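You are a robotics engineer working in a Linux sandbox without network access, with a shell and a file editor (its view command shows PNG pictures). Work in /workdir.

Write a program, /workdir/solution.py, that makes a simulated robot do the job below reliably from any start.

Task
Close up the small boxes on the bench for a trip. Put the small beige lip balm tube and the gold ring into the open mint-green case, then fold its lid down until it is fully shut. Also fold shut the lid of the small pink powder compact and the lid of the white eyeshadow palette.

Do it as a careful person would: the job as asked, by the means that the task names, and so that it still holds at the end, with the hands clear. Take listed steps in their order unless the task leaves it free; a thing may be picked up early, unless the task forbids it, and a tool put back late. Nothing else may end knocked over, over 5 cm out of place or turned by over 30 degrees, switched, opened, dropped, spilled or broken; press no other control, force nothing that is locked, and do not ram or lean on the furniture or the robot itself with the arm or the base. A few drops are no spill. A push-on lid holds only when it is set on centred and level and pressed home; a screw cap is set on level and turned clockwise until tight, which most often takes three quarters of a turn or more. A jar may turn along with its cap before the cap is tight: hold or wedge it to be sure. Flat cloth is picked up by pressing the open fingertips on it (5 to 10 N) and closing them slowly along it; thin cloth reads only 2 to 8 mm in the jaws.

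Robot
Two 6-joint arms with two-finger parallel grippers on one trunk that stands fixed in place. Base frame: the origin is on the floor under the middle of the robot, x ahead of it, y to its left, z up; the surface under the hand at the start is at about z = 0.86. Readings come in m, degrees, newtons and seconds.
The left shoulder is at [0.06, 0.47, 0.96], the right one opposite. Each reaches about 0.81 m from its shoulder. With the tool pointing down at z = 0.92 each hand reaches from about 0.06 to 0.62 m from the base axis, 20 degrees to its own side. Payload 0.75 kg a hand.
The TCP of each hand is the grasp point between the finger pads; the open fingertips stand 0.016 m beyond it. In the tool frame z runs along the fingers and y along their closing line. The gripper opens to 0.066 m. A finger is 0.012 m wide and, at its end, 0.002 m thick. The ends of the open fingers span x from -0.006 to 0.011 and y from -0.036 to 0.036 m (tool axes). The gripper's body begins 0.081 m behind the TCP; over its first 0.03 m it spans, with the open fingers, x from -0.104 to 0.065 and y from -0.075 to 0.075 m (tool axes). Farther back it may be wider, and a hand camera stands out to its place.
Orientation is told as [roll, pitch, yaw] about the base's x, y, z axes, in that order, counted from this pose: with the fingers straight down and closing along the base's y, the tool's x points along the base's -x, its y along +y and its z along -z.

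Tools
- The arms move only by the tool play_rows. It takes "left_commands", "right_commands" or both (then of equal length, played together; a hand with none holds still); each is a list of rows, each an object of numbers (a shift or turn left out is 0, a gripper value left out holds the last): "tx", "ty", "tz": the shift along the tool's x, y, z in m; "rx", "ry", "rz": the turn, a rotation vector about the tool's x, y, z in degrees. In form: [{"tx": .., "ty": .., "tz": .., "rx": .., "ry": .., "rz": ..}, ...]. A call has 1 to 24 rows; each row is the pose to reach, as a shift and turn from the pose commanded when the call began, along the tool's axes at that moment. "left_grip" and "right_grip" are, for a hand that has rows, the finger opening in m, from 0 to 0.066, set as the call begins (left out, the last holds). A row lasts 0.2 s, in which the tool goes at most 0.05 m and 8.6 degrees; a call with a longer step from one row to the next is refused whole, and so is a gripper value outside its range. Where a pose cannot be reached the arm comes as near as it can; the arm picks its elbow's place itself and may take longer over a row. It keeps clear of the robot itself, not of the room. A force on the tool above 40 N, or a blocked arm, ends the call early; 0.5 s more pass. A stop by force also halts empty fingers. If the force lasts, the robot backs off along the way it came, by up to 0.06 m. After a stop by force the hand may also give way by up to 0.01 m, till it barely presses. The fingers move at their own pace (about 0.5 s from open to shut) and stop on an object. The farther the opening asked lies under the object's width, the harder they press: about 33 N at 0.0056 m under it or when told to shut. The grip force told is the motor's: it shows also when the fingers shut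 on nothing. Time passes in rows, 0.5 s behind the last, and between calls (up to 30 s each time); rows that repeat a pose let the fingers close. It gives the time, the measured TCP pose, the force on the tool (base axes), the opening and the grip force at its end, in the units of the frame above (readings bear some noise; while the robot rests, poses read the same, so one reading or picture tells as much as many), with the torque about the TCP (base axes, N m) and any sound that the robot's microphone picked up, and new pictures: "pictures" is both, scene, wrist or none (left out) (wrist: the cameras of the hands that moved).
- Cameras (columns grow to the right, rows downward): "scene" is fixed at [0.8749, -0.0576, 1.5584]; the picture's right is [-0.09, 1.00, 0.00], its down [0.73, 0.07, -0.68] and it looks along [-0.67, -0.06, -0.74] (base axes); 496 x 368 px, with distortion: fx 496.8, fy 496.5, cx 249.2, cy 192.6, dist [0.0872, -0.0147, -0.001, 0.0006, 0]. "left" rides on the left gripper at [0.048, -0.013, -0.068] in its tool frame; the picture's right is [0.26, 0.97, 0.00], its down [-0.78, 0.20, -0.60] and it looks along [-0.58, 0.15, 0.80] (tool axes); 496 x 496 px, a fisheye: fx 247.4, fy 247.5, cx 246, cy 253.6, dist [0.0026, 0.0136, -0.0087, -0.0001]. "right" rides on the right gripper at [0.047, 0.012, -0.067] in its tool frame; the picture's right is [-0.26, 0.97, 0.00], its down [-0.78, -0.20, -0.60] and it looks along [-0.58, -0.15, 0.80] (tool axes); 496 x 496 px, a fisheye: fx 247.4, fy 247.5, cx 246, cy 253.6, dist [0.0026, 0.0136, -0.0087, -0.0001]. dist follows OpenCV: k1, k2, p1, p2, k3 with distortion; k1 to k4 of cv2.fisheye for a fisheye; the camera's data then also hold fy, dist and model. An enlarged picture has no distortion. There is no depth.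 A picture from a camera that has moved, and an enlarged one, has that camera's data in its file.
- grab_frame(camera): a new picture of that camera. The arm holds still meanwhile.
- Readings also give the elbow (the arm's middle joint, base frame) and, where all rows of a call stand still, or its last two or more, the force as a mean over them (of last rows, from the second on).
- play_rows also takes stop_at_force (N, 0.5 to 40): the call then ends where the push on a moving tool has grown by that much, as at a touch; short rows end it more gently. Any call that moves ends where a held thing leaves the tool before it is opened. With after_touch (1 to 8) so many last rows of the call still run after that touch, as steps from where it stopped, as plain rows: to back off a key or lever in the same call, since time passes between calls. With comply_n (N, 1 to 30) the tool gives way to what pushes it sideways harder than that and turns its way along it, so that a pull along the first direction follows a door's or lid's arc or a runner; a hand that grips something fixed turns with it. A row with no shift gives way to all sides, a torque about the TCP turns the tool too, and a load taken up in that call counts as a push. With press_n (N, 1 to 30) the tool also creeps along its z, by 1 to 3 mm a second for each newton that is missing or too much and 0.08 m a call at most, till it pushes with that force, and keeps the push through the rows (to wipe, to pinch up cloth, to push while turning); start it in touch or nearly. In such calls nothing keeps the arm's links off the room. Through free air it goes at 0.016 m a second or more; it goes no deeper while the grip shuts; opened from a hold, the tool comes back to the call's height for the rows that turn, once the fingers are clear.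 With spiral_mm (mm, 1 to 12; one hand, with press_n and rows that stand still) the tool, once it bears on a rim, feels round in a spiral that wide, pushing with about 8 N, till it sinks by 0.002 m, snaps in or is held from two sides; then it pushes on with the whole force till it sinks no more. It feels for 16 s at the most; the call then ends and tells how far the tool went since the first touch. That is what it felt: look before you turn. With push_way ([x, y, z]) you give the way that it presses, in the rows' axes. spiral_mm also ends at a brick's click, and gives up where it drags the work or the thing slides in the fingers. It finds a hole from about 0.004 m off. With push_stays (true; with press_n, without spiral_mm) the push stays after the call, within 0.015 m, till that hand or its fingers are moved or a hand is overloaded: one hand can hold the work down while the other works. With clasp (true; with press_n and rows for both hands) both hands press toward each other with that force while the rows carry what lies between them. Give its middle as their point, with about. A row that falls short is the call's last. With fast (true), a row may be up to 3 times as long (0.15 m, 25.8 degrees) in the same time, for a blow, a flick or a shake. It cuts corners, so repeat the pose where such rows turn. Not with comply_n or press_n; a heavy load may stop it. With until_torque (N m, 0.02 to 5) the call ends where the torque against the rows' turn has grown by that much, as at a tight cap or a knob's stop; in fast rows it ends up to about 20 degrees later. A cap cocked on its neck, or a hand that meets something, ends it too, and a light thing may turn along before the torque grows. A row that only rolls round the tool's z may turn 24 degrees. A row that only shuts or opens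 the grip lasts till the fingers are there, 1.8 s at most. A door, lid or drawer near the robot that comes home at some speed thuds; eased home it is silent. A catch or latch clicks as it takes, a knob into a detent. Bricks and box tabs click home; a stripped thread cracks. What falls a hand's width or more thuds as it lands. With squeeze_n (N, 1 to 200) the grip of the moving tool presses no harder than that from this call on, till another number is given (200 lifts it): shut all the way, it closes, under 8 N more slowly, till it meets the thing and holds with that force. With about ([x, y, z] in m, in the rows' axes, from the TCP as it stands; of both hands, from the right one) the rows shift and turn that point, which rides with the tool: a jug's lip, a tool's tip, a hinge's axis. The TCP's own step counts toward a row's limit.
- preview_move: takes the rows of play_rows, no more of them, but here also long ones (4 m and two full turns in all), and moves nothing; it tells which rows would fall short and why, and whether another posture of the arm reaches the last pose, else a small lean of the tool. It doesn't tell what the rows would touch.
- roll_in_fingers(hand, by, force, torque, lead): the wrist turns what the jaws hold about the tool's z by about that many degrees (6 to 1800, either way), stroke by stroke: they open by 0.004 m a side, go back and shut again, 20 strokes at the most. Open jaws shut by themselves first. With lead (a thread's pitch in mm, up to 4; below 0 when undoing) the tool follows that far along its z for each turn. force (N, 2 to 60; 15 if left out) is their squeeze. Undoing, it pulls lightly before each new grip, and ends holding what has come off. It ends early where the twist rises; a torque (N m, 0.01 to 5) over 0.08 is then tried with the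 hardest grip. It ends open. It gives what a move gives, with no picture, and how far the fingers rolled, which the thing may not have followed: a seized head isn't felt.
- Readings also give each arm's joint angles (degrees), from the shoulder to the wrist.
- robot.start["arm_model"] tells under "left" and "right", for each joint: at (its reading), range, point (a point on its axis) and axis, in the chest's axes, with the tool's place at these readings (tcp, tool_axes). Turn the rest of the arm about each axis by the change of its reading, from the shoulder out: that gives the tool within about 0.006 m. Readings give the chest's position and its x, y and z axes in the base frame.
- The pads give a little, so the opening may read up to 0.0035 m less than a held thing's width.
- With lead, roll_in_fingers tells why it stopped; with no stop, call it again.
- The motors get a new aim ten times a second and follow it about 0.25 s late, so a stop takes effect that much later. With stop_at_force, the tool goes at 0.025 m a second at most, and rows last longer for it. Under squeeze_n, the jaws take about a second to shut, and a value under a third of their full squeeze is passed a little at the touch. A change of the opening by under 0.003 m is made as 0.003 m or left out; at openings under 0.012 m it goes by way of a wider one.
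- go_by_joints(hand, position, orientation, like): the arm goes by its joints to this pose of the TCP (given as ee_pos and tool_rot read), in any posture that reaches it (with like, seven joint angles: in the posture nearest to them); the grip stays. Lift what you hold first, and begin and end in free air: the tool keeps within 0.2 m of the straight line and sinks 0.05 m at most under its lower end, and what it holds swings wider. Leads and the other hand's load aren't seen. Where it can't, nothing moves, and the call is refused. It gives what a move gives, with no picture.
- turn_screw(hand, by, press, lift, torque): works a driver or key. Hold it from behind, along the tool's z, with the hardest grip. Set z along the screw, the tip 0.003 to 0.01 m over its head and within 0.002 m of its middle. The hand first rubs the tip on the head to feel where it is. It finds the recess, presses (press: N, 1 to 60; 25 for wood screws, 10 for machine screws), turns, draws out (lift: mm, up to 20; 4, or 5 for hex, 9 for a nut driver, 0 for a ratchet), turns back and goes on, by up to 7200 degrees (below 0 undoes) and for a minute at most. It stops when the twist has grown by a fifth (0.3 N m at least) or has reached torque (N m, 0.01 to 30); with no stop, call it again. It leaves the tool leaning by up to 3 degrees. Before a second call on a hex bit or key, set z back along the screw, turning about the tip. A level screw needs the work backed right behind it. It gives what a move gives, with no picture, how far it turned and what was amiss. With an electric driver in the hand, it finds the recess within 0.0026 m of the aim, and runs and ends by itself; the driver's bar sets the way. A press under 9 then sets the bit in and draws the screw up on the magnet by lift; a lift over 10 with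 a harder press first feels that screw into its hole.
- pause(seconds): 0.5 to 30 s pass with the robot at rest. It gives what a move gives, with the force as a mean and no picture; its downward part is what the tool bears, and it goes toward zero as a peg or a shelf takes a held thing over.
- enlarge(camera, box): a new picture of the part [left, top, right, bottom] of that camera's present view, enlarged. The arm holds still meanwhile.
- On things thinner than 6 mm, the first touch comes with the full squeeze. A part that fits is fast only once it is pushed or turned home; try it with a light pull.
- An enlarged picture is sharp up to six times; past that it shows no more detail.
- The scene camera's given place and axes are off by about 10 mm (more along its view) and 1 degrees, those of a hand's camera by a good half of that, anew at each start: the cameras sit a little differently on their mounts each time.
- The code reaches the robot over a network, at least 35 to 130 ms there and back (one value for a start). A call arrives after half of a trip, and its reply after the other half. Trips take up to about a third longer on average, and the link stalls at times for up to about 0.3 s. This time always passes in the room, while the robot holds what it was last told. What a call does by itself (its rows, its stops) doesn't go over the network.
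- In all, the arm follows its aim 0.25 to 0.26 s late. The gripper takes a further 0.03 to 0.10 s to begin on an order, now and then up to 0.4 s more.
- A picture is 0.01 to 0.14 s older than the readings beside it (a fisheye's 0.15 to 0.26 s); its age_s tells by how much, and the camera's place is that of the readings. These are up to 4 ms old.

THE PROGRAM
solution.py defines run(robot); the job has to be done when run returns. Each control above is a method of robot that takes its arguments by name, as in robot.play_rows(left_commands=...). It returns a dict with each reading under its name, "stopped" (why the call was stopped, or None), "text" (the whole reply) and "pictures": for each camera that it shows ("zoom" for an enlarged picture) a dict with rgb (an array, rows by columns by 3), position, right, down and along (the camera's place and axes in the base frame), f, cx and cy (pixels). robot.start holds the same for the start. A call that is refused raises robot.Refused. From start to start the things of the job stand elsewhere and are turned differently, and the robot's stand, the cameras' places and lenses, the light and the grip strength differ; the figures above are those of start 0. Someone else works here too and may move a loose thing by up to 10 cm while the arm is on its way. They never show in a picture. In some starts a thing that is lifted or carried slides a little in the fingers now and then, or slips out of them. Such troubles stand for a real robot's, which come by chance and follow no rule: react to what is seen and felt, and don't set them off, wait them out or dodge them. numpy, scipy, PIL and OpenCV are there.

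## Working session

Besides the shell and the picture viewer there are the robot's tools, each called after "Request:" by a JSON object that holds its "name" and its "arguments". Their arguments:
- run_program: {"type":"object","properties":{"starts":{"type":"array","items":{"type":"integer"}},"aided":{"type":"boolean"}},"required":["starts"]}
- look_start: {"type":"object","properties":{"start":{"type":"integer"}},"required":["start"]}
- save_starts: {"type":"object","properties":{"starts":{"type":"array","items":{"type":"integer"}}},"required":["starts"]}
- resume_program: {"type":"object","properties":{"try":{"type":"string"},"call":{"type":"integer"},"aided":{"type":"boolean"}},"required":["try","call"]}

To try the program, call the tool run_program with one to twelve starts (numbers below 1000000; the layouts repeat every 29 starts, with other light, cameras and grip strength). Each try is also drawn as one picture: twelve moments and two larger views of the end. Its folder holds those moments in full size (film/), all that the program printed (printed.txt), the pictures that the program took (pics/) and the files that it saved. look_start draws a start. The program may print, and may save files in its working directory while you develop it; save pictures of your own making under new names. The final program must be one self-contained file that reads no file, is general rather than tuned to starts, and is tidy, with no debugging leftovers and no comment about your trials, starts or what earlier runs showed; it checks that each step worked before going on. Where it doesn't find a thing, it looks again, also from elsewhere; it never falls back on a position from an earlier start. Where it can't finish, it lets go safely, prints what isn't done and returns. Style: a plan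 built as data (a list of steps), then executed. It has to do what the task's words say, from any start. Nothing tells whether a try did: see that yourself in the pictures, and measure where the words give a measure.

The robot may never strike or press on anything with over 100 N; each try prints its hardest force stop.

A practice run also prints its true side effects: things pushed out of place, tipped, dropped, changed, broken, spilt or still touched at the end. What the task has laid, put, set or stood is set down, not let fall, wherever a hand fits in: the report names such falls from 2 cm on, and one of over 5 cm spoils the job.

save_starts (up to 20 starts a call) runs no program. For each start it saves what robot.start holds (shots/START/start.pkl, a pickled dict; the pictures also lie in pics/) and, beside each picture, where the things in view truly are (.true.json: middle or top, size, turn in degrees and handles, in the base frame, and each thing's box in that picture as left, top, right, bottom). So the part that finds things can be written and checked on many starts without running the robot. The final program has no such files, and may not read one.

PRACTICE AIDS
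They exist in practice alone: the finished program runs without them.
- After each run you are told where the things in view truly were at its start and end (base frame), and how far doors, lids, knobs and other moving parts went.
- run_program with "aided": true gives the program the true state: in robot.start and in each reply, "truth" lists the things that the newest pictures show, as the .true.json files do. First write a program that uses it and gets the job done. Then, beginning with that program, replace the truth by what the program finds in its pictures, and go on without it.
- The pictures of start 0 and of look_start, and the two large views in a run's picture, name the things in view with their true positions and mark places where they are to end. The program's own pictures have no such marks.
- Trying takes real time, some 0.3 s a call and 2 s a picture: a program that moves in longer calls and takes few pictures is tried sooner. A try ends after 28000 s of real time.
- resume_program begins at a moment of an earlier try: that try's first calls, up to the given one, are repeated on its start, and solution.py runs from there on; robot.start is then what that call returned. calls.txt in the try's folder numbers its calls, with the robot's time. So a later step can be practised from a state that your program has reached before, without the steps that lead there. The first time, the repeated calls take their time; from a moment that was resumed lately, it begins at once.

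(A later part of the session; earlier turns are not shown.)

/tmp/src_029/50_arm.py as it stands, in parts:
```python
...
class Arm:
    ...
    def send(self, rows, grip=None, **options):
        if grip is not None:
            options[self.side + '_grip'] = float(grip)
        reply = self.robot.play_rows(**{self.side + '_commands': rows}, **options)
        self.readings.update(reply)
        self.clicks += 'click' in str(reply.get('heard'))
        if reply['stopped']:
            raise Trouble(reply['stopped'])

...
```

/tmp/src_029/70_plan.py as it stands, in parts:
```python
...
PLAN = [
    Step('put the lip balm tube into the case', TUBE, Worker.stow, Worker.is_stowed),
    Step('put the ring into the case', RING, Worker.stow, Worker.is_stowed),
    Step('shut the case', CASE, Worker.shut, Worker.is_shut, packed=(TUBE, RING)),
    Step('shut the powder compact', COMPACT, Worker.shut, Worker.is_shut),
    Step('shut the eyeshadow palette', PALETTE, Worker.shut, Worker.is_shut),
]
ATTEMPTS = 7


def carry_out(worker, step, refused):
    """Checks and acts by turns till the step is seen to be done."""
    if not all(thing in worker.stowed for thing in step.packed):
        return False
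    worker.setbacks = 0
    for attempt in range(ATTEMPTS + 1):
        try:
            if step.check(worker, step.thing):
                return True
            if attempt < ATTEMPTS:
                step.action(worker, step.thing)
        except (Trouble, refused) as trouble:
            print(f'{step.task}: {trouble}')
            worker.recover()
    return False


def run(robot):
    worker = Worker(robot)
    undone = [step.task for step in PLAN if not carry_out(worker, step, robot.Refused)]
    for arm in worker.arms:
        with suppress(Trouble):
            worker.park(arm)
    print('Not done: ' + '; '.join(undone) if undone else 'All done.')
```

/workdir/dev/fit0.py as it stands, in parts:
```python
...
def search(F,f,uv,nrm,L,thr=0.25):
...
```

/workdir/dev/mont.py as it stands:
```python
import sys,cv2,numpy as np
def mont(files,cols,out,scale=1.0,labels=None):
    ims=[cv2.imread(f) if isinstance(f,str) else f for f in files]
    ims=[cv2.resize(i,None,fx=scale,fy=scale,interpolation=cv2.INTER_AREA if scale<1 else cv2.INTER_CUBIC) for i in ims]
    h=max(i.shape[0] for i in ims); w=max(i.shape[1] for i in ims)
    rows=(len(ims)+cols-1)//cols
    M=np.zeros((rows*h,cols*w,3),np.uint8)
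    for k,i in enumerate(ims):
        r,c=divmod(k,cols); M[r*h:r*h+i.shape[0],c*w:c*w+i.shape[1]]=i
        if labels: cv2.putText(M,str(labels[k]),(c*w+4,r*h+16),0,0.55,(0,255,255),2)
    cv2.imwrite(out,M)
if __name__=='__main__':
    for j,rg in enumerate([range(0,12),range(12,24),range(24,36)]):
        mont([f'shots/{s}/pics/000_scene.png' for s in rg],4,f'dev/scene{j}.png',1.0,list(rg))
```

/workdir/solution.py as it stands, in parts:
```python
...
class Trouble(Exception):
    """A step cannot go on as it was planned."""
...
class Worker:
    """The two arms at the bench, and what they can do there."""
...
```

```bash
cd /workdir; cat dev/rl.py dev/x0.py dev/x1.py dev/build.py; cat runs/030_start7/notes.txt | tail -70; ls runs/030_start7
```

```text
"""replay single looks: rl.py 'RUN*:k,k' ; draws the picture with the prior outline and the best hypothesis, prints all hypotheses"""
import sys; sys.path.insert(0,'dev')
from tref import *
from tr import visible
from mont import mont
import glob
ALL=sol.THINGS+(sol.UPENDED_TUBE,)
from tr import reset
_conv=sol.Bench._convincing
def conv(s,picture,thing,scene,found,afresh):
    r=_conv(s,picture,thing,scene,found,afresh); s.__dict__.setdefault('dbg',[]).append((thing,found,afresh,r)); return r
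sol.Bench._convincing=conv
def looks(run,ks=None):
    log=pickle.load(open(run+'/log.pkl','rb'))
    for k,b,arm,shot,T in frames(run):
        st=log[k][2].get('state')
        if st is None or (ks and k not in ks): continue
        reset(b); n=len(st['mean']); b.mean[:n]=st['mean']; b.cov[:n,:n]=st['cov']; b.known={ALL[i] for i in st['known']}; b.touched={ALL[i] for i in st['touched']}
        arm.joints_at_picture=st['jp']; arm.mount=st['mount']
        pic=arm.picture(shot); arm.load=st['load'] and sol.Load(sol.THINGS[st['load'][0]],st['load'][1],np.eye(4))
        if arm.load: pic.hide(arm.mount,arm.load.points)
        b.dbg=[]
        yield k,b,arm,pic,T,st
if __name__=='__main__':
    ims=[]
    for spec in sys.argv[1:]:
        r,ks=spec.split(':')
        for k,b,arm,pic,T,st in looks(sorted(glob.glob('runs/'+r))[-1],list(map(int,ks.split(',')))):
            th=ALL[st['wanted']]
            m0=b.mean.copy(); ok=b.locate(arm,pic,th,True); scene=b._view(arm,th)
            print(spec,k,th.name,ok)
            for t,f,a,r_ in b.dbg: print('    ','F' if a else ' ',r_,round(float(f.share),2),f.hits.tolist(),f.seen.tolist(),f.expected.tolist(),round(float(f.surprise),1),(f.mean-m0)[b.slot[th]].round(3).tolist())
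            im=np.uint8(pic.rgb[...,::-1]).copy(); cam,fr=scene(m0); im[~pic.clear]//=2
            for p in pic.outline(cam,th.parts,fr).pixels: cv2.circle(im,tuple(np.int32(p)),1,(0,0,255),-1)
            fs=[f for t,f,a,r_ in b.dbg if not a] or [f for t,f,a,r_ in b.dbg]
            ims+=[im,draw(pic,scene,max(fs,key=lambda f:f.evidence).mean if fs else m0,th,496,f'{r} {k}')]
    mont(ims,4,'dev/m.png',0.8)

# test of the recovery: the fingers are opened part of the way through a carry
RNG=None; DROPS={}
@patch(Worker)
def carry(old,s,arm,pose):
    global RNG
    if RNG is None: RNG=np.random.default_rng(int(abs(TAP.start['left_ee_pos'][0]*1e4+TAP.start['right_ee_pos'][1]*1e5)))
    th=arm.load.thing
    if th not in DROPS:
        f=DROPS[th]=round(RNG.uniform(0.4,0.8),2); TAP.say(f'DROP {th.name} at {f}',True)
        a=arm.raised(arm.pose,pose[2,3]); arm.settle(a,within=0.004)
        if f: arm.trace([a@nudge(step_between(a,pose)*f)],pace=0.02)
        arm.set_fingers(arm.opening+0.008); arm.set_fingers(0)
    old(s,arm,pose)
PLAN[:]=PLAN[:3]
import glob,sys
src=''.join(open(f).read() for f in sorted(glob.glob('/workdir/src/*.py')))
open('/workdir/dev/sol.py','w').write(src)
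if len(sys.argv)>1:
    if sys.argv[1]=='final': open('/workdir/solution.py','w').write(src)
    else: open('/workdir/solution.py','w').write(src+'\n\n'+open('/workdir/dev/x_common.py').read()+'\n'+open(sys.argv[1]).read())
[536] look l dent ok 0.84 2s h2.1 |dent -5 1 h0 lid 99.5/100.0
[536]   contents {}
[541] look r lip  NO 0.54F 4s h2.0
[545] look l lip  NO 0.63F 1s h1.9
[549] look r lip  NO 0.77F 1s h1.9
[553] look l lip  NO 0.60F 1s h1.9
[557] look r lip  NO 0.50F 1s h1.9
[561] look l lip  NO 0.64F 2s h1.9
[565] look r lip  NO 0.56F 4s h2.0
[569] look l lip  NO 0.61F 1s h2.0
[573] look r lip  NO 0.55F 1s h2.0
[577] look l lip  NO 0.65F 1s h2.0
[581] look r lip  NO 0.57F 3s h2.0
[585] look l lip  NO 0.50F 1s h2.0
[589] look r lip  NO 0.31F 2s h2.0
[593] look l lip  NO 0.51F 2s h1.9
[597] look r lip  NO 0.32F 4s h1.9
[601] look l lip  NO 0.42F 1s h1.9
[605] look r lip  NO 0.29F 2s h1.9
[609] look l lip  NO 0.63F 2s h1.9
[613] look r lip  NO 0.41F 5s h1.9
[617] look l lip  NO 0.41F 2s h2.0
[621] look r lip  NO 0.46F 1s h2.0
[625] look l lip  NO 0.46F 2s h2.0
[629] look r lip  NO 0.42F 3s h2.0
[633] look l lip  NO 0.28F 1s h2.0
[633] TROUBLE the lip balm tube is not to be seen
[637] look r dent ok 0.84 1s h2.0 |dent -4 2 h0 lid 100.1/100.0
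[637]   contents {}
[642] look l dent ok 0.84 2s h2.0 |dent -4 2 h0 lid 100.0/100.0
[642]   contents {}
[646] look l ring ok 0.89 1s h2.0 |ring -2 1 h-179
[646]   pick: l (np.int64(180), 24) cost 2.8 awk 2.8
[650] look l ring ok 0.81 0s h2.1 |ring -2 1 h-180
[652] look l ring ok 0.70 1s h2.0 |ring -2 1 h-180
[658]   down l off [-0.5 -0.4  1.1] open 0.0492
[660]   hold 0.0219
[660]   stow: l () cost 1.8 awk 1.7
[660] DROP gold ring at 0.49
[661]   truth: ring [0.358 0.08  0.863] -> [0.357 0.081 0.9  ] yaw -90.0
[662]   truth: ring [0.357 0.081 0.9  ] -> [0.358 0.083 0.912] yaw -90.0
[663]   truth: ring [0.358 0.083 0.912] -> [0.404 0.031 0.919] yaw -96.0
[664]   truth: ring [0.404 0.031 0.919] -> [0.368 0.04  0.863] yaw -146.0
[666]   hold 0.0
[666] TROUBLE the fingers do not hold the gold ring
[673] look r dent ok 0.83 2s h1.9 |dent -5 0 h-0 lid 99.8/100.0
[673]   contents {}
[677] look r ring ok 0.80 5s h1.9 |ring -3 -2 h124
[677]   pick: l (np.int64(-140), 24) cost 2.9 awk 2.9
[682] look l ring ok 0.78 0s h2.3 |ring -3 -1 h124
[684] look l ring ok 0.63F 1s h2.3 |ring -3 -1 h124
[689]   down l off [ 0.2 -1.1  1.8] open 0.0492
[691]   hold 0.0219
[691]   stow: l () cost 1.8 awk 1.7
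[692]   truth: ring [0.368 0.04  0.863] -> [0.368 0.042 0.899] yaw -150.0
[693]   truth: ring [0.368 0.042 0.899] -> [0.37  0.043 0.911] yaw -150.0
[694]   truth: ring [0.37  0.043 0.911] -> [ 0.451 -0.017  0.918] yaw -146.0
[694]   hold 0.0219
[695]   slid ? (not measured)
[695] look l dent ok 0.67 4s h2.4 |dent -6 -1 h0 lid 100.4/100.0
[695]   stow: l () cost 1.8 awk 1.7
[696]   truth: ring [ 0.451 -0.017  0.918] -> [ 0.452 -0.015  0.912] yaw -146.0
[697]   truth: ring [ 0.452 -0.015  0.912] -> [ 0.454 -0.015  0.895] yaw -146.0
[698]   truth: ring [ 0.454 -0.015  0.895] -> [ 0.454 -0.014  0.881] yaw -146.0
[700]   truth: ring [ 0.454 -0.014  0.881] -> [ 0.451 -0.016  0.875] yaw -146.0
[701]   truth: ring [ 0.451 -0.016  0.875] -> [ 0.453 -0.016  0.869] yaw -147.0
[702]   down l off [ 1.1 -1.3  0.1] open 0.0219
[704]   truth: lip balm tube [ 0.389 -0.022  0.887] -> [ 0.38  -0.022  0.87 ] yaw -180.0
[709] look r dent ok 0.79 2s h2.4 |dent -5 0 h0 lid 100.3/100.2 |ring -3 -0 h124
[709]   contents {'ring': -27}
calls.txt
film
film.png
log.pkl
notes.txt
pics
printed.txt
solution.py
```

```bash
cd /workdir; grep -n "look\|DROP\|TROUBLE" runs/030_start7/notes.txt | head -50; python3 dev/build.py
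```

```text
1:[4] look r dent ok 0.82F 10s h0.5 |dent 11 0 h-3 lid 99.5/100.0 |lip  8 4 h-93 |ring 16 3 h177
2:[8] look l dent ok 0.88 7s h0.4 |dent 4 5 h-0 lid 99.5/100.0 |eyes 5 4 h-0 lid 99.8/100.0
4:[13] look r lip  ok 0.89 3s h1.1 |lip  2 4 h-91
6:[17] look r lip  ok 0.84 0s h2.4 |lip  -2 3 h-92
7:[19] look r lip  ok 0.83 0s h2.0 |lip  -3 0 h-91
11:[26] DROP lip balm tube at 0.56
16:[31] TROUBLE the fingers do not hold the lip balm tube
17:[36] look r dent ok 0.71 3s h2.4 |dent -2 2 h0 lid 99.4/100.0
19:[40] look r lip  NO 0.50F 4s h2.3 |lip  -41 -60 h-90
20:[44] look r lip  NO 0.62F 3s h2.3 |lip  -41 -60 h-90
21:[47] look r lip  NO 0.74F 3s h2.4 |lip  -42 -61 h-90
22:[50] look r lip  NO 0.71F 3s h2.5 |lip  -42 -61 h-90
23:[53] look r lip  NO 0.56F 10s h2.3 |powd -2 2 h0 lid 100.0/100.0 |lip  -42 -61 h-90
24:[57] look l lip  NO 0.62F 1s h2.3 |lip  -42 -61 h-90
25:[61] look r lip  NO 0.60F 1s h2.4 |lip  -43 -61 h-90
26:[65] look l lip  NO 0.55F 1s h2.6 |lip  -43 -61 h-90
27:[69] look r lip  NO 0.42F 1s h2.5 |lip  -43 -61 h-90
28:[73] look l lip  NO 0.61F 1s h2.5 |lip  -43 -61 h-90
29:[77] look r lip  NO 0.52F 1s h2.6 |lip  -43 -61 h-90
30:[81] look l lip  NO 0.62F 1s h2.4 |lip  -43 -61 h-90
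31:[84] look l lip  NO 0.67F 1s h2.4 |lip  -43 -61 h-90
32:[87] look l lip  NO 0.50F 1s h2.4 |lip  -43 -61 h-90
33:[91] look r lip  NO 0.33F 1s h2.7
34:[95] look l lip  NO 0.60F 1s h2.8
35:[99] look r lip  NO 0.24F 2s h2.8
36:[103] look l lip  NO 0.39F 1s h2.8
37:[107] look r lip  NO 0.50F 1s h2.8 |lip  37 -181 h93
38:[111] look l lip  NO 0.43F 1s h2.9
39:[115] look r lip  NO 0.33F 6s h2.8
40:[119] look l lip  NO 0.33F 1s h2.6
41:[123] look r lip  NO 0.35F 2s h2.6
42:[127] look l lip  NO 0.51F 1s h2.6
43:[131] look r lip  NO 0.37F 3s h2.6
44:[135] look l lip  NO 0.24F 1s h2.6
45:[135] TROUBLE the lip balm tube is not to be seen
46:[138] look l dent ok 0.85 0s h2.7 |dent -4 1 h0 lid 99.7/100.0
48:[143] look r lip  NO 0.58F 1s h2.6 |lip  37 -182 h93
49:[147] look r lip  NO 0.54F 1s h2.6 |lip  37 -182 h93
50:[150] look r lip  NO 0.57F 1s h2.7 |lip  37 -182 h93
51:[153] look r lip  NO 0.57F 1s h2.4 |lip  37 -182 h93
52:[157] look l lip  NO 0.50F 1s h2.6 |lip  38 -182 h93
53:[162] look r lip  NO 0.56F 1s h2.7 |lip  38 -183 h93
54:[165] look r lip  NO 0.44F 1s h2.6 |lip  38 -183 h93
55:[168] look r lip  NO 0.51F 1s h2.6 |lip  38 -183 h93
56:[172] look l lip  NO 0.65F 1s h2.9 |lip  38 -183 h93
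57:[175] look l lip  NO 0.58F 1s h3.0 |lip  38 -182 h93
58:[178] look l lip  NO 0.62F 1s h3.0 |lip  38 -182 h93
59:[181] look l lip  NO 0.68F 1s h3.1 |lip  38 -182 h93
60:[184] look l lip  NO 0.53F 1s h3.1 |lip  37 -182 h93
61:[187] look l lip  NO 0.65F 1s h3.0 |lip  37 -182 h93
```

```bash
cd /workdir; python3 dev/rl.py '030_start7:40,44,47,50'
```

```text
030_start7:40,44,47,50 40 lip balm tube False
       False 0.08 [0, 5] [36, 24] [36, 24] 0.0 [-0.017, 0.011, 4.022, 0.0]
       False 0.1 [6, 0] [37, 22] [37, 22] 0.1 [-0.018, 0.011, 185.11, 0.0]
     F False 0.38 [11, 6] [27, 18] [29, 19] 0.3 [0.038, 0.069, 293.069, 0.0]
     F False 0.5 [15, 8] [29, 17] [29, 17] 0.1 [0.106, -0.105, 5.611, 0.0]
     F False 0.46 [13, 9] [29, 19] [29, 19] 0.2 [0.103, -0.106, 179.694, 0.0]
     F False 0.35 [9, 5] [23, 17] [31, 17] 0.0 [0.036, 0.069, 104.792, 0.0]
     F False 0.47 [27, 3] [39, 25] [39, 25] 0.0 [-0.066, -0.027, -1.601, 0.0]
     F False 0.5 [14, 6] [25, 15] [25, 15] 0.1 [-0.071, 0.154, 3.636, 0.0]
030_start7:40,44,47,50 44 lip balm tube False
       False 0.04 [0, 2] [29, 18] [29, 18] 0.0 [-0.01, -0.008, 192.177, 0.0]
       False 0.02 [1, 0] [29, 20] [29, 20] 0.0 [-0.014, -0.009, 8.452, 0.0]
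       False 0.04 [2, 0] [28, 17] [28, 17] 0.1 [-0.015, 0.015, 166.988, 0.0]
       False 0.04 [2, 0] [28, 18] [28, 18] 0.0 [-0.015, 0.012, -9.757, 0.0]
     F False 0.41 [8, 8] [24, 15] [24, 15] 0.1 [0.039, 0.067, 289.84, 0.0]
     F False 0.52 [11, 5] [19, 12] [19, 12] 0.0 [-0.076, 0.194, 1.298, 0.0]
     F False 0.62 [13, 8] [22, 12] [22, 15] 0.7 [0.14, -0.108, 183.671, 0.0]
     F False 0.28 [9, 2] [25, 14] [25, 14] 0.0 [0.04, 0.066, 104.276, 0.0]
     F False 0.34 [8, 3] [21, 11] [21, 11] 0.0 [-0.077, 0.193, 180.606, 0.0]
     F False 0.58 [15, 7] [23, 15] [23, 15] 0.0 [0.091, -0.127, 269.631, 0.0]
030_start7:40,44,47,50 47 lip balm tube False
       False 0.06 [1, 2] [30, 20] [30, 20] 0.0 [-0.018, -0.01, -11.4, 0.0]
       False 0.06 [1, 2] [31, 18] [31, 18] 1.1 [-0.011, -0.008, 151.16, 0.0]
     F False 0.55 [15, 8] [26, 16] [26, 16] 0.3 [0.041, 0.067, 292.317, 0.0]
     F False 0.74 [18, 11] [24, 15] [24, 15] 0.1 [0.154, -0.109, -1.752, 0.0]
     F False 0.63 [16, 8] [23, 15] [23, 15] 0.2 [0.156, -0.108, 181.772, 0.0]
     F False 0.44 [11, 7] [26, 15] [26, 15] 0.3 [0.044, 0.07, 116.495, 0.0]
     F False 0.41 [12, 9] [31, 20] [31, 20] 0.1 [-0.055, -0.03, -2.913, 0.0]
     F False 0.44 [13, 9] [31, 19] [31, 19] 0.1 [-0.055, -0.028, 182.327, 0.0]
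030_start7:40,44,47,50 50 lip balm tube False
       False 0.1 [4, 0] [24, 15] [24, 15] 0.0 [-0.012, 0.018, -6.058, 0.0]
       False 0.05 [1, 1] [25, 16] [25, 16] 0.0 [-0.01, 0.02, 191.993, 0.0]
     F False 0.39 [9, 4] [21, 12] [21, 12] 0.0 [0.038, 0.069, 286.884, 0.0]
     F False 0.58 [15, 3] [19, 12] [19, 12] 0.9 [-0.16, 0.183, -2.35, 0.0]
     F False 0.41 [9, 4] [21, 11] [21, 11] 0.2 [-0.159, 0.181, 172.084, 0.0]
     F False 0.29 [5, 5] [22, 12] [22, 12] 0.1 [0.035, 0.068, 109.099, 0.0]
     F False 0.27 [7, 2] [21, 12] [21, 12] 0.0 [-0.15, 0.186, 209.892, 0.0]
     F False 0.71 [10, 0] [14, 0] [21, 14] 0.2 [0.094, -0.121, 180.637, 0.0]
```

View /workdir/dev/m.png

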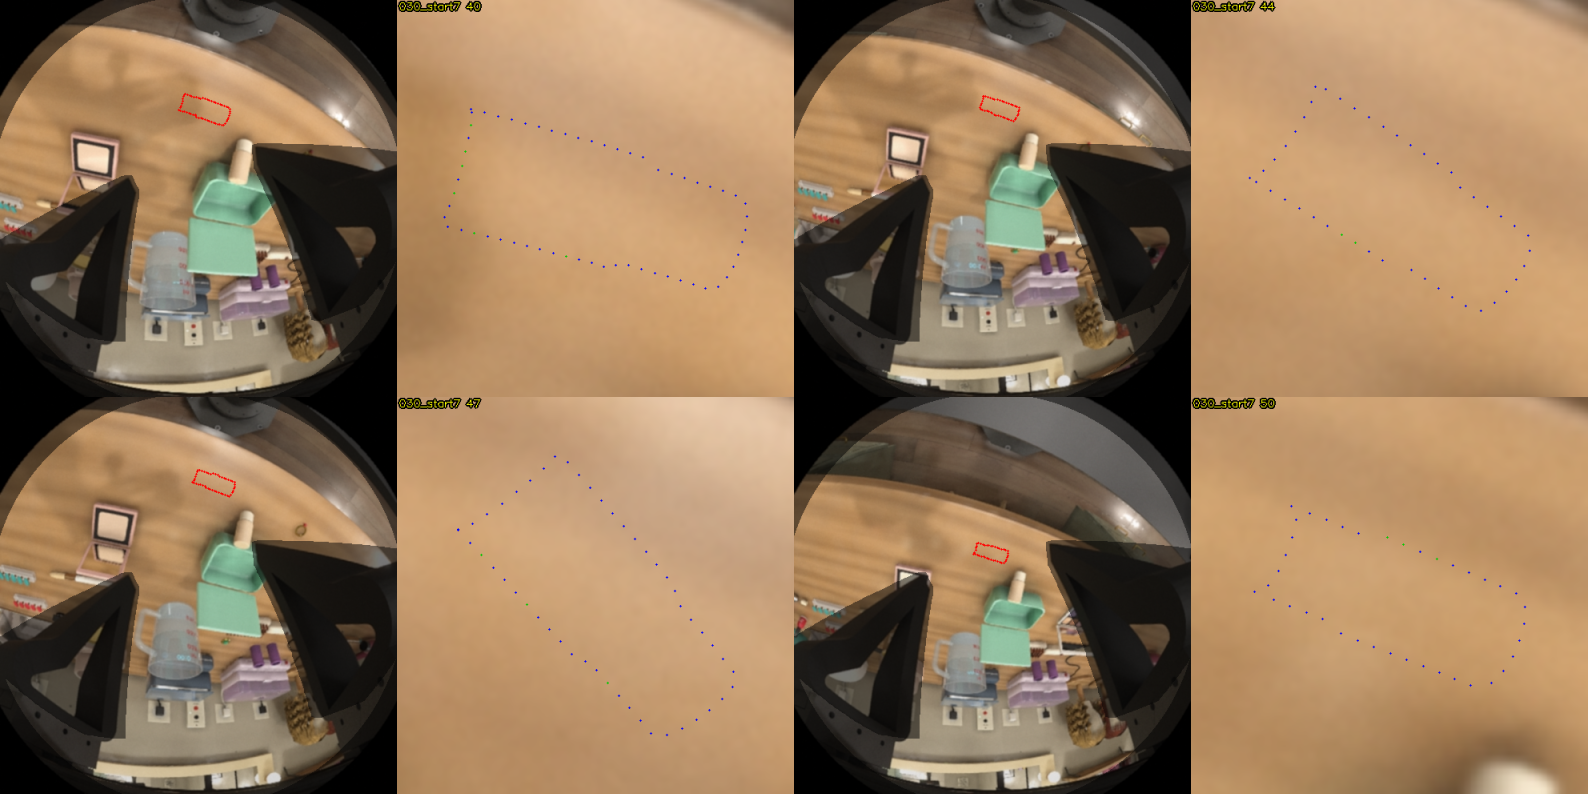

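```bash
cd /workdir; grep -n "truth" runs/030_start7/notes.txt | head -12; python3 - <<'E'
import pickle,sys
sys.path.insert(0,'dev')
log=pickle.load(open('runs/030_start7/log.pkl','rb'))
for k in (36,40,44,704,709):
    r=log[k][2]
    for t in r.get('truth',[]) or []:
        if 'lip' in str(t.get('name')): print(k,t)
E
cat dev/tref.py | head -60; cat dev/x_common.py
```

```text
12:[27]   truth: lip balm tube [ 0.35  -0.082  0.87 ] -> [ 0.349 -0.082  0.912] yaw -90.0
13:[28]   truth: lip balm tube [ 0.349 -0.082  0.912] -> [ 0.411 -0.03   0.925] yaw -134.0
14:[29]   truth: lip balm tube [ 0.411 -0.03   0.925] -> [ 0.389 -0.022  0.887] yaw 173.0
196:[661]   truth: ring [0.358 0.08  0.863] -> [0.357 0.081 0.9  ] yaw -90.0
197:[662]   truth: ring [0.357 0.081 0.9  ] -> [0.358 0.083 0.912] yaw -90.0
198:[663]   truth: ring [0.358 0.083 0.912] -> [0.404 0.031 0.919] yaw -96.0
199:[664]   truth: ring [0.404 0.031 0.919] -> [0.368 0.04  0.863] yaw -146.0
211:[692]   truth: ring [0.368 0.04  0.863] -> [0.368 0.042 0.899] yaw -150.0
212:[693]   truth: ring [0.368 0.042 0.899] -> [0.37  0.043 0.911] yaw -150.0
213:[694]   truth: ring [0.37  0.043 0.911] -> [ 0.451 -0.017  0.918] yaw -146.0
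218:[696]   truth: ring [ 0.451 -0.017  0.918] -> [ 0.452 -0.015  0.912] yaw -146.0
219:[697]   truth: ring [ 0.452 -0.015  0.912] -> [ 0.454 -0.015  0.895] yaw -146.0
36 {'name': 'lip balm tube', 'centre': [0.389, -0.022, 0.887], 'size': [0.052, 0.023, 0.02], 'yaw': 173.0, 'tilt': 72, 'foot_top_z': [0.857, 0.916]}
40 {'name': 'lip balm tube', 'centre': [0.389, -0.022, 0.887], 'size': [0.052, 0.023, 0.02], 'yaw': 173.0, 'tilt': 72, 'foot_top_z': [0.857, 0.916]}
44 {'name': 'lip balm tube', 'centre': [0.389, -0.022, 0.887], 'size': [0.052, 0.023, 0.02], 'yaw': 173.0, 'tilt': 72, 'foot_top_z': [0.857, 0.916]}
704 {'name': 'lip balm tube', 'centre': [0.38, -0.022, 0.87], 'size': [0.052, 0.023, 0.02], 'yaw': -180.0, 'tilt': 60, 'foot_top_z': [0.855, 0.885]}
709 {'name': 'lip balm tube', 'centre': [0.38, -0.022, 0.87], 'size': [0.052, 0.023, 0.02], 'yaw': -180.0, 'tilt': 60, 'foot_top_z': [0.855, 0.885]}
"""reference fits from truth: sequentially calibrated bench with things pinned at truth; stores per picture the state"""
import sys,pickle; sys.path.insert(0,'dev')
import numpy as np, sol, cv2
from tr import *
def ref_fit(b,arm,pic,th,T):
    slot=b.slot[th]; w=true_where(T,th); scene=b._view(arm,th); cam=arm.camera(b.mean)
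    active=np.r_[0,b.slot[arm.side,'offset'],b.slot[arm.side,'play'],slot]
    loose=b.cov.copy(); loose[slot]=0; loose[:,slot]=0; loose[slot,slot]=np.array((0.03,0.03,3,8))**2
    mid=np.r_[w[:2],b.height+th.size[2]]
    ol=pic.outline(cam,th.parts,th.frames(w,b.height)); sc,sh=pic.best_shift(ol,30)
    st=b.mean.copy(); st[slot]=np.r_[b._on_bench(cam,pic,pic.project(cam,mid)+sh,th.size[2]),w[2:]]
    return sol.fit(pic,st,loose,active,scene,th.parts,st,(10,8,6,4,3,3)),scene
def draw(pic,scene,state,th,size=260,label=''):
    cam,fr=scene(state); ol=pic.outline(cam,th.parts,fr); ol=ol.only(pic.shows(ol.pixels))
    if len(ol)==0: return np.zeros((size,size,3),np.uint8)
    f,u=pic.edges(ol,3); hit=u&(np.abs(((f-ol.pixels)*ol.normals).sum(1))<1.1)
    c=(ol.pixels.min(0)+ol.pixels.max(0))/2; r=np.ptp(ol.pixels,axis=0).max()/2+10; s=size/2/r
    M=np.array([[s,0,size/2-s*c[0]],[0,s,size/2-s*c[1]]])
    im=cv2.warpAffine(np.uint8(pic.rgb[...,::-1]),M,(size,size),flags=cv2.INTER_CUBIC)
    for p,h in zip(ol.pixels,hit): cv2.circle(im,tuple(np.int32(np.rint(M@np.r_[p,1]))),1,(0,200,0) if h else (255,0,0),-1)
    cv2.putText(im,label,(2,12),0,0.45,(0,0,0),3); cv2.putText(im,label,(2,12),0,0.45,(0,255,255),1)
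    return im
if __name__=='__main__':
    from mont import mont
    th=sol.THINGS[int(sys.argv[1])]; ims=[]; shares=[]
    for run in sys.argv[3:]:
        for k,b,arm,shot,T in frames(run):
            reset(b); pic=arm.picture(shot); keep=b.mean.copy(); b.mean[b.slot[th]]=true_where(T,th); vis=visible(b,arm,pic,th); b.mean=keep
            if vis<0.8: continue
            f,scene=ref_fit(b,arm,pic,th,T); shares.append(f.share)
            ims.append((f.share,draw(pic,scene,f.mean,th,label=f'{run[13:]} {k} {f.share:.2f} s{f.surprise:.0f} '+' '.join(f'{h}/{s}' for h,s in zip(f.hits,f.seen)))))
    ims.sort(key=lambda e:e[0]); print(np.sort(shares).round(2))
    mont([i for _,i in ims[:int(sys.argv[2])]],6,'dev/m.png')
import pickle,time
class Tap:
    """logs every call of the robot"""
    def __init__(s,robot):
        s._r=robot; s.start=robot.start; s.Refused=robot.Refused; s.log=[('start',{},robot.start)]; s.truth={t['name']:t for t in robot.start.get('truth') or []}; s.lines=[]; s.home={}
    def say(s,t,loud=False):
        t=f'[{len(s.log)-1}] {t}'; s.lines.append(t)
        if loud: print(t)
    def __getattr__(s,n):
        def f(**kw):
            r=getattr(s._r,n)(**kw); s.log.append((n,kw,r))
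            for t in r.get('truth') or []:
                s.truth[t['name']]=t
                if t['name'] in NAME.values():
                    c=np.array(t['centre']); h=s.home.setdefault(t['name'],c)
                    if np.linalg.norm(c-h)>0.006: s.say(f'  truth: {t["name"]} {h} -> {c} yaw {t["yaw"]}'); s.home[t['name']]=c
            ex=[l[:150] for l in r['text'].split('\n') if l and not l.startswith(('stops so far','left_','right_','chest','clock','left joints','right joints','taken'))]
            if ex: s.say(f'  * {ex}',ex!=['heard: click'])
            return r
        return f
    def save(s): pickle.dump(s.log,open('log.pkl','wb')); open('notes.txt','w').write('\n'.join(s.lines)+'\n')
np.set_printoptions(suppress=True,linewidth=200)
NAME={CASE:'denture case',COMPACT:'powder compact',PALETTE:'eyeshadow palette',TUBE:'lip balm tube',RING:'ring',UPENDED_TUBE:'lip balm tube'}
ALL=THINGS+(UPENDED_TUBE,)
LID={CASE:'denture case lid',COMPACT:'pink powder compact lid',PALETTE:'white eyeshadow palette lid'}
def wrap(a): return (a+180)%360-180
TAP=None
def patch(cls):
    def deco(f):
        old=getattr(cls,f.__name__); setattr(cls,f.__name__,lambda s,*a,**k:f(old,s,*a,**k))
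    return deco
@patch(Bench)
def _convincing(old,s,picture,thing,scene,found,afresh):
    r=old(s,picture,thing,scene,found,afresh); s.__dict__.setdefault('dbg',[]).append((thing,found,afresh,r)); return r
@patch(Worker)
def look(old,s,arm,wanted,around=False):
    b=s.bench; b.dbg=[]; st=dict(side=arm.side,mean=b.mean.copy(),cov=b.cov.copy(),known=[ALL.index(t) for t in b.known],touched=[ALL.index(t) for t in b.touched],wanted=ALL.index(wanted),jp=arm.joints_at_picture,mount=arm.mount,load=arm.load and (ALL.index(arm.load.thing),arm.load.hold))
    t0=time.process_time(); r=old(s,arm,wanted,around); TAP.log[-1][2]['state']=st
    fs=[(f.share,a) for t,f,a,ok in b.dbg if t is wanted and (ok or not r)]
    o=f'look {arm.side[0]} {NAME[wanted][:4]} {"ok" if r else "NO"} '+(f'{max(fs)[0]:.2f}{"F" if max(fs)[1] else ""}' if fs else '-')+f' {time.process_time()-t0:.0f}s h{(s.bench.height-.86)*1000:.1f}'
    for th in ALL:
        t=TAP.truth.get(NAME[th])
        if th in s.bench.known and (th is wanted or ALL.index(th) not in st['known']):
            w=s.bench.where(th); c=t['centre'] if t else (0,0); o+=f' |{NAME[th][:4]} {(w[0]-c[0])*1000:.0f} {(w[1]-c[1])*1000:.0f} h{wrap(w[2]):.0f}'+(f' lid {w[3]:.1f}/{TAP.truth.get(LID[th],{}).get("now")}' if th in LID else '')
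    TAP.say(o); return r
@patch(Arm)
def trace(old,s,waypoints,pace=0.03,grip=None):
    p0=s.pose; old(s,waypoints,pace,grip)
    TAP.log[-1][2]['miss']=(np.round((waypoints[-1][:3,3]-p0[:3,3])*1000,1),np.round((s.pose[:3,3]-waypoints[-1][:3,3])*1000,1),np.linalg.norm(step_between(s.pose,waypoints[-1])[3:]).round(1))
@patch(Arm)
def touch_down(old,s,pose):
    r=old(s,pose); TAP.say(f'  down {s.side[0]} off {((s.pose-pose)[:3,3]*1000).round(1)} open {s.opening}'); return r
@patch(Arm)
def bear_down(old,s,force):
    c=s.clicks
    try: old(s,force)
    finally:
        if force>3: TAP.say(f'  press {force} F {s.readings[s.side+"_wrist_force"]} {"CLICK" if s.clicks>c else ""}')
@patch(Worker)
def check_hold(old,s,arm): TAP.say(f'  hold {arm.opening}'); old(s,arm)
@patch(Load)
def measure(old,s,picture,mount):
    h=s.hold; old(s,picture,mount); m=Z*s.thing.size[2]/2
    TAP.say(f'  slid {((place(s.hold,m)-place(h,m))*1000).round()} {np.linalg.norm(step_between(h,s.hold)[3:]):.0f}deg' if s.hold is not h else '  slid ? (not measured)')
@patch(Worker)
def recover(old,s): import sys; TAP.say(f'TROUBLE {sys.exc_info()[1]}'); old(s)
@patch(Bench)
def contents(old,s,arm,picture):
    r=old(s,arm,picture); TAP.say(f'  contents { {NAME[t]:round(1000*y) for t,y in r.items()} }'); return r
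_cheapest=cheapest
def cheapest(options):
    import sys
    c=_cheapest(options); who=sys._getframe(1).f_code.co_name
    if who=='choose': who=sys._getframe(2).f_code.co_name
    if who!='view': TAP.say(f'  {who}: {c.arm.side[0]} {c.how} cost {c.cost:.1f} awk {c.awkwardness:.1f}')
    return c
_run=run
def run(robot):
    global TAP
    TAP=Tap(robot)
    try: _run(TAP)
    finally: TAP.save()
```

View /workdir/runs/030_start7/film.png

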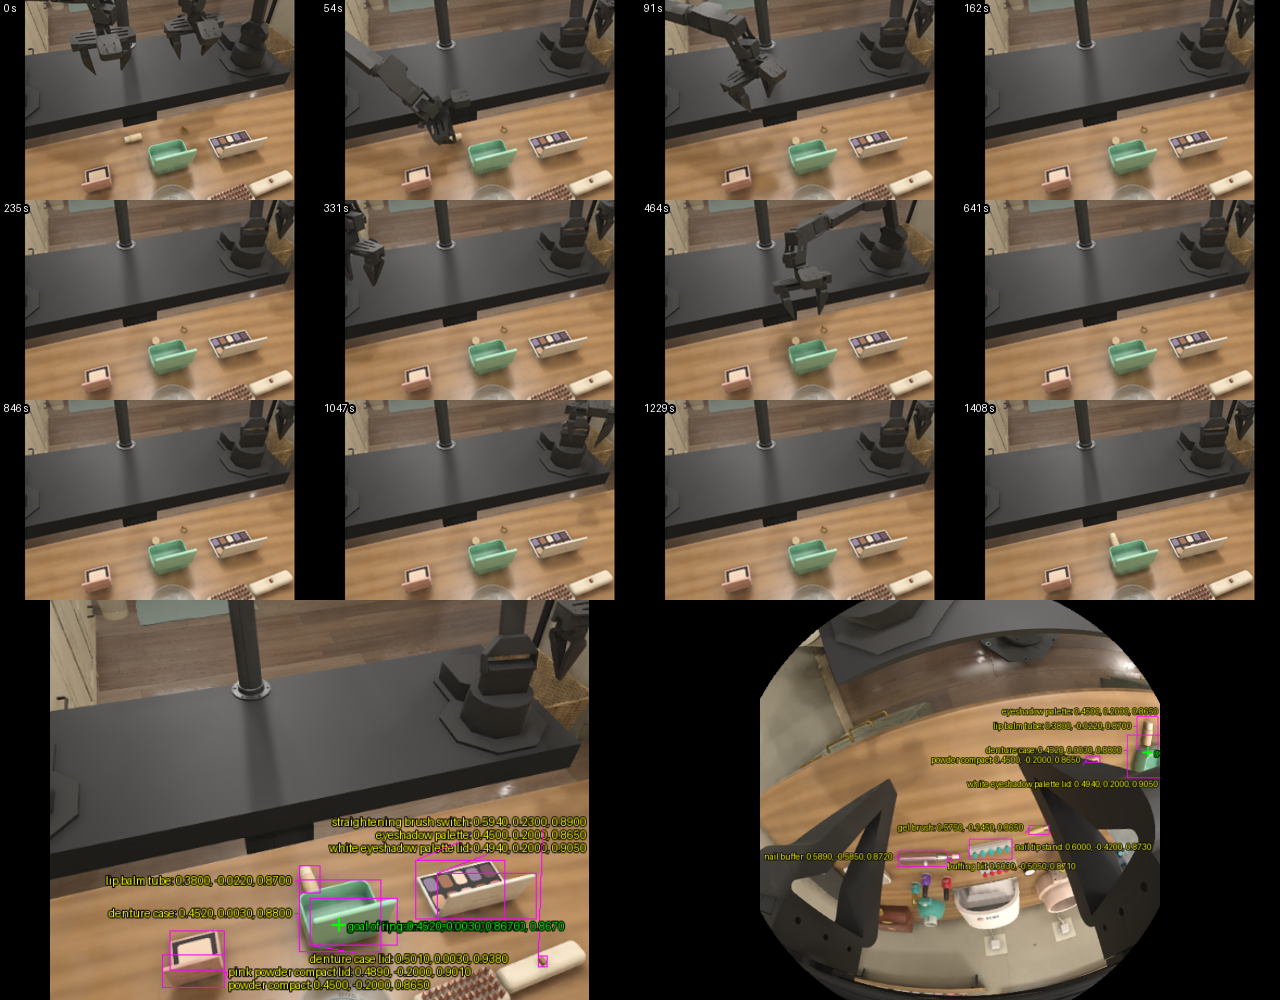

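```bash
cd /workdir; python3 - <<'E'
import re
p='src/70_plan.py'; s=open(p).read()
s=s.replace("ATTEMPTS = 7\n","ATTEMPTS, ROUNDS = 7, 2\n")
s=s.replace("def carry_out(worker, step, refused):","def carry_out(worker, step):")
s=s.replace("except (Trouble, refused) as trouble:","except Trouble as trouble:")
s=s.replace("""    worker = Worker(robot)
    undone = [step.task for step in PLAN if not carry_out(worker, step, robot.Refused)]
""","""    worker, undone = Worker(robot), PLAN
    for _ in range(ROUNDS):
        undone = [step for step in undone if not carry_out(worker, step)]
""")
s=s.replace("""'; '.join(undone) if undone""","""'; '.join(step.task for step in undone) if undone""")
open(p,'w').write(s)
p='src/50_arm.py'; s=open(p).read()
s=s.replace("""        reply = self.robot.play_rows(**{self.side + '_commands': rows}, **options)
""","""        try:
            reply = self.robot.play_rows(**{self.side + '_commands': rows}, **options)
        except self.robot.Refused as refusal:
            raise Trouble(str(refusal)) from refusal
""")
open(p,'w').write(s)
E
python3 dev/build.py final; awk 'length>120' solution.py; python3 -m pyflakes solution.py 2>&1 | head; python3 -c "import ast;ast.parse(open('solution.py').read())"; tail -32 solution.py; wc -l solution.py
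head -30 runs/029_start210/calls.txt | cut -c1-150; ls runs/029_start210/pics | head -20; cat dev/inside.py
```

```text
python3.13: No module named pyflakes
    Step('shut the case', CASE, Worker.shut, Worker.is_shut, packed=(TUBE, RING)),
    Step('shut the powder compact', COMPACT, Worker.shut, Worker.is_shut),
    Step('shut the eyeshadow palette', PALETTE, Worker.shut, Worker.is_shut),
]
ATTEMPTS, ROUNDS = 7, 2


def carry_out(worker, step):
    """Checks and acts by turns till the step is seen to be done."""
    if not all(thing in worker.stowed for thing in step.packed):
        return False
    worker.setbacks = 0
    for attempt in range(ATTEMPTS + 1):
        try:
            if step.check(worker, step.thing):
                return True
            if attempt < ATTEMPTS:
                step.action(worker, step.thing)
        except Trouble as trouble:
            print(f'{step.task}: {trouble}')
            worker.recover()
    return False


def run(robot):
    worker, undone = Worker(robot), PLAN
    for _ in range(ROUNDS):
        undone = [step for step in undone if not carry_out(worker, step)]
    for arm in worker.arms:
        with suppress(Trouble):
            worker.park(arm)
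    print('Not done: ' + '; '.join(step.task for step in undone) if undone else 'All done.')
1317 solution.py
1 2.8 s play_rows
2 3.9 s play_rows
3 4.7 s play_rows
4 4.8 s grab_frame
5 18.6 s play_rows
6 21.4 s play_rows
7 22.2 s play_rows
8 22.2 s grab_frame
9 33.5 s play_rows
10 35.2 s play_rows
11 36.0 s play_rows
12 36.1 s grab_frame
13 40.1 s play_rows
14 44.2 s play_rows
15 45.2 s play_rows
16 45.3 s grab_frame
17 46.7 s play_rows
18 50.8 s play_rows
19 53.8 s play_rows
20 54.5 s play_rows
21 54.6 s grab_frame
22 56.4 s play_rows
23 61.4 s play_rows
24 62.8 s play_rows
25 62.8 s grab_frame
26 64.6 s play_rows
27 64.7 s grab_frame
28 66.7 s play_rows
29 67.5 s play_rows
30 68.3 s play_rows
000_left.json
000_left.png
000_right.json
000_right.png
000_scene.json
000_scene.png
004_right.json
004_right.png
009_left.json
009_left.png
014_right.json
014_right.png
020_left.json
020_left.png
026_right.json
026_right.png
032_right.json
032_right.png
034_right.json
034_right.png
"""the case just before its lid is shut, for each try"""
import sys,glob,pickle,cv2,numpy as np
tiles=[]
for d in sorted(sum((glob.glob('runs/'+a) for a in sys.argv[1:]),[])):
    log=pickle.load(open(d+'/log.pkl','rb')); l=[l for l in open(d+'/notes.txt') if 'contents' in l][-1]; k=int(l[1:l.index(']')])
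    im=np.uint8(list(log[k][2]['pictures'].values())[0]['rgb'])[40:260,130:370,::-1].copy()
    cv2.putText(im,d[-3:],(3,16),0,.6,(255,0,0),2); tiles.append(im)
while len(tiles)%6: tiles.append(tiles[0]*0)
cv2.imwrite('dev/m.png',np.vstack([np.hstack(tiles[i:i+6]) for i in range(0,len(tiles),6)]))
```

```bash
cd /workdir; python3 - <<'E'
import ast,re,collections
s=open('solution.py').read(); t=ast.parse(s)
words=collections.Counter(re.findall(r'[A-Za-z_]\w*',s))
names=set()
for n in ast.walk(t):
    if isinstance(n,(ast.FunctionDef,ast.ClassDef)): names.add(n.name)
    elif isinstance(n,ast.Name) and isinstance(n.ctx,ast.Store): names.add(n.id)
    elif isinstance(n,ast.Attribute) and isinstance(n.ctx,ast.Store): names.add(n.attr)
    elif isinstance(n,ast.alias): names.add(n.asname or n.name)
    elif isinstance(n,ast.arg): names.add(n.arg)
print([n for n in names if words[n]<2])
print([l for l in s.split('\n') if re.search(r'truth|open\(|pickle|debug|TODO|trial|earlier run',l)])
E
md5sum solution.py
```

```text
['run', '__len__']
[]
ea69b5442f7b46ba8ff4d16ae6b664ee  solution.py
```

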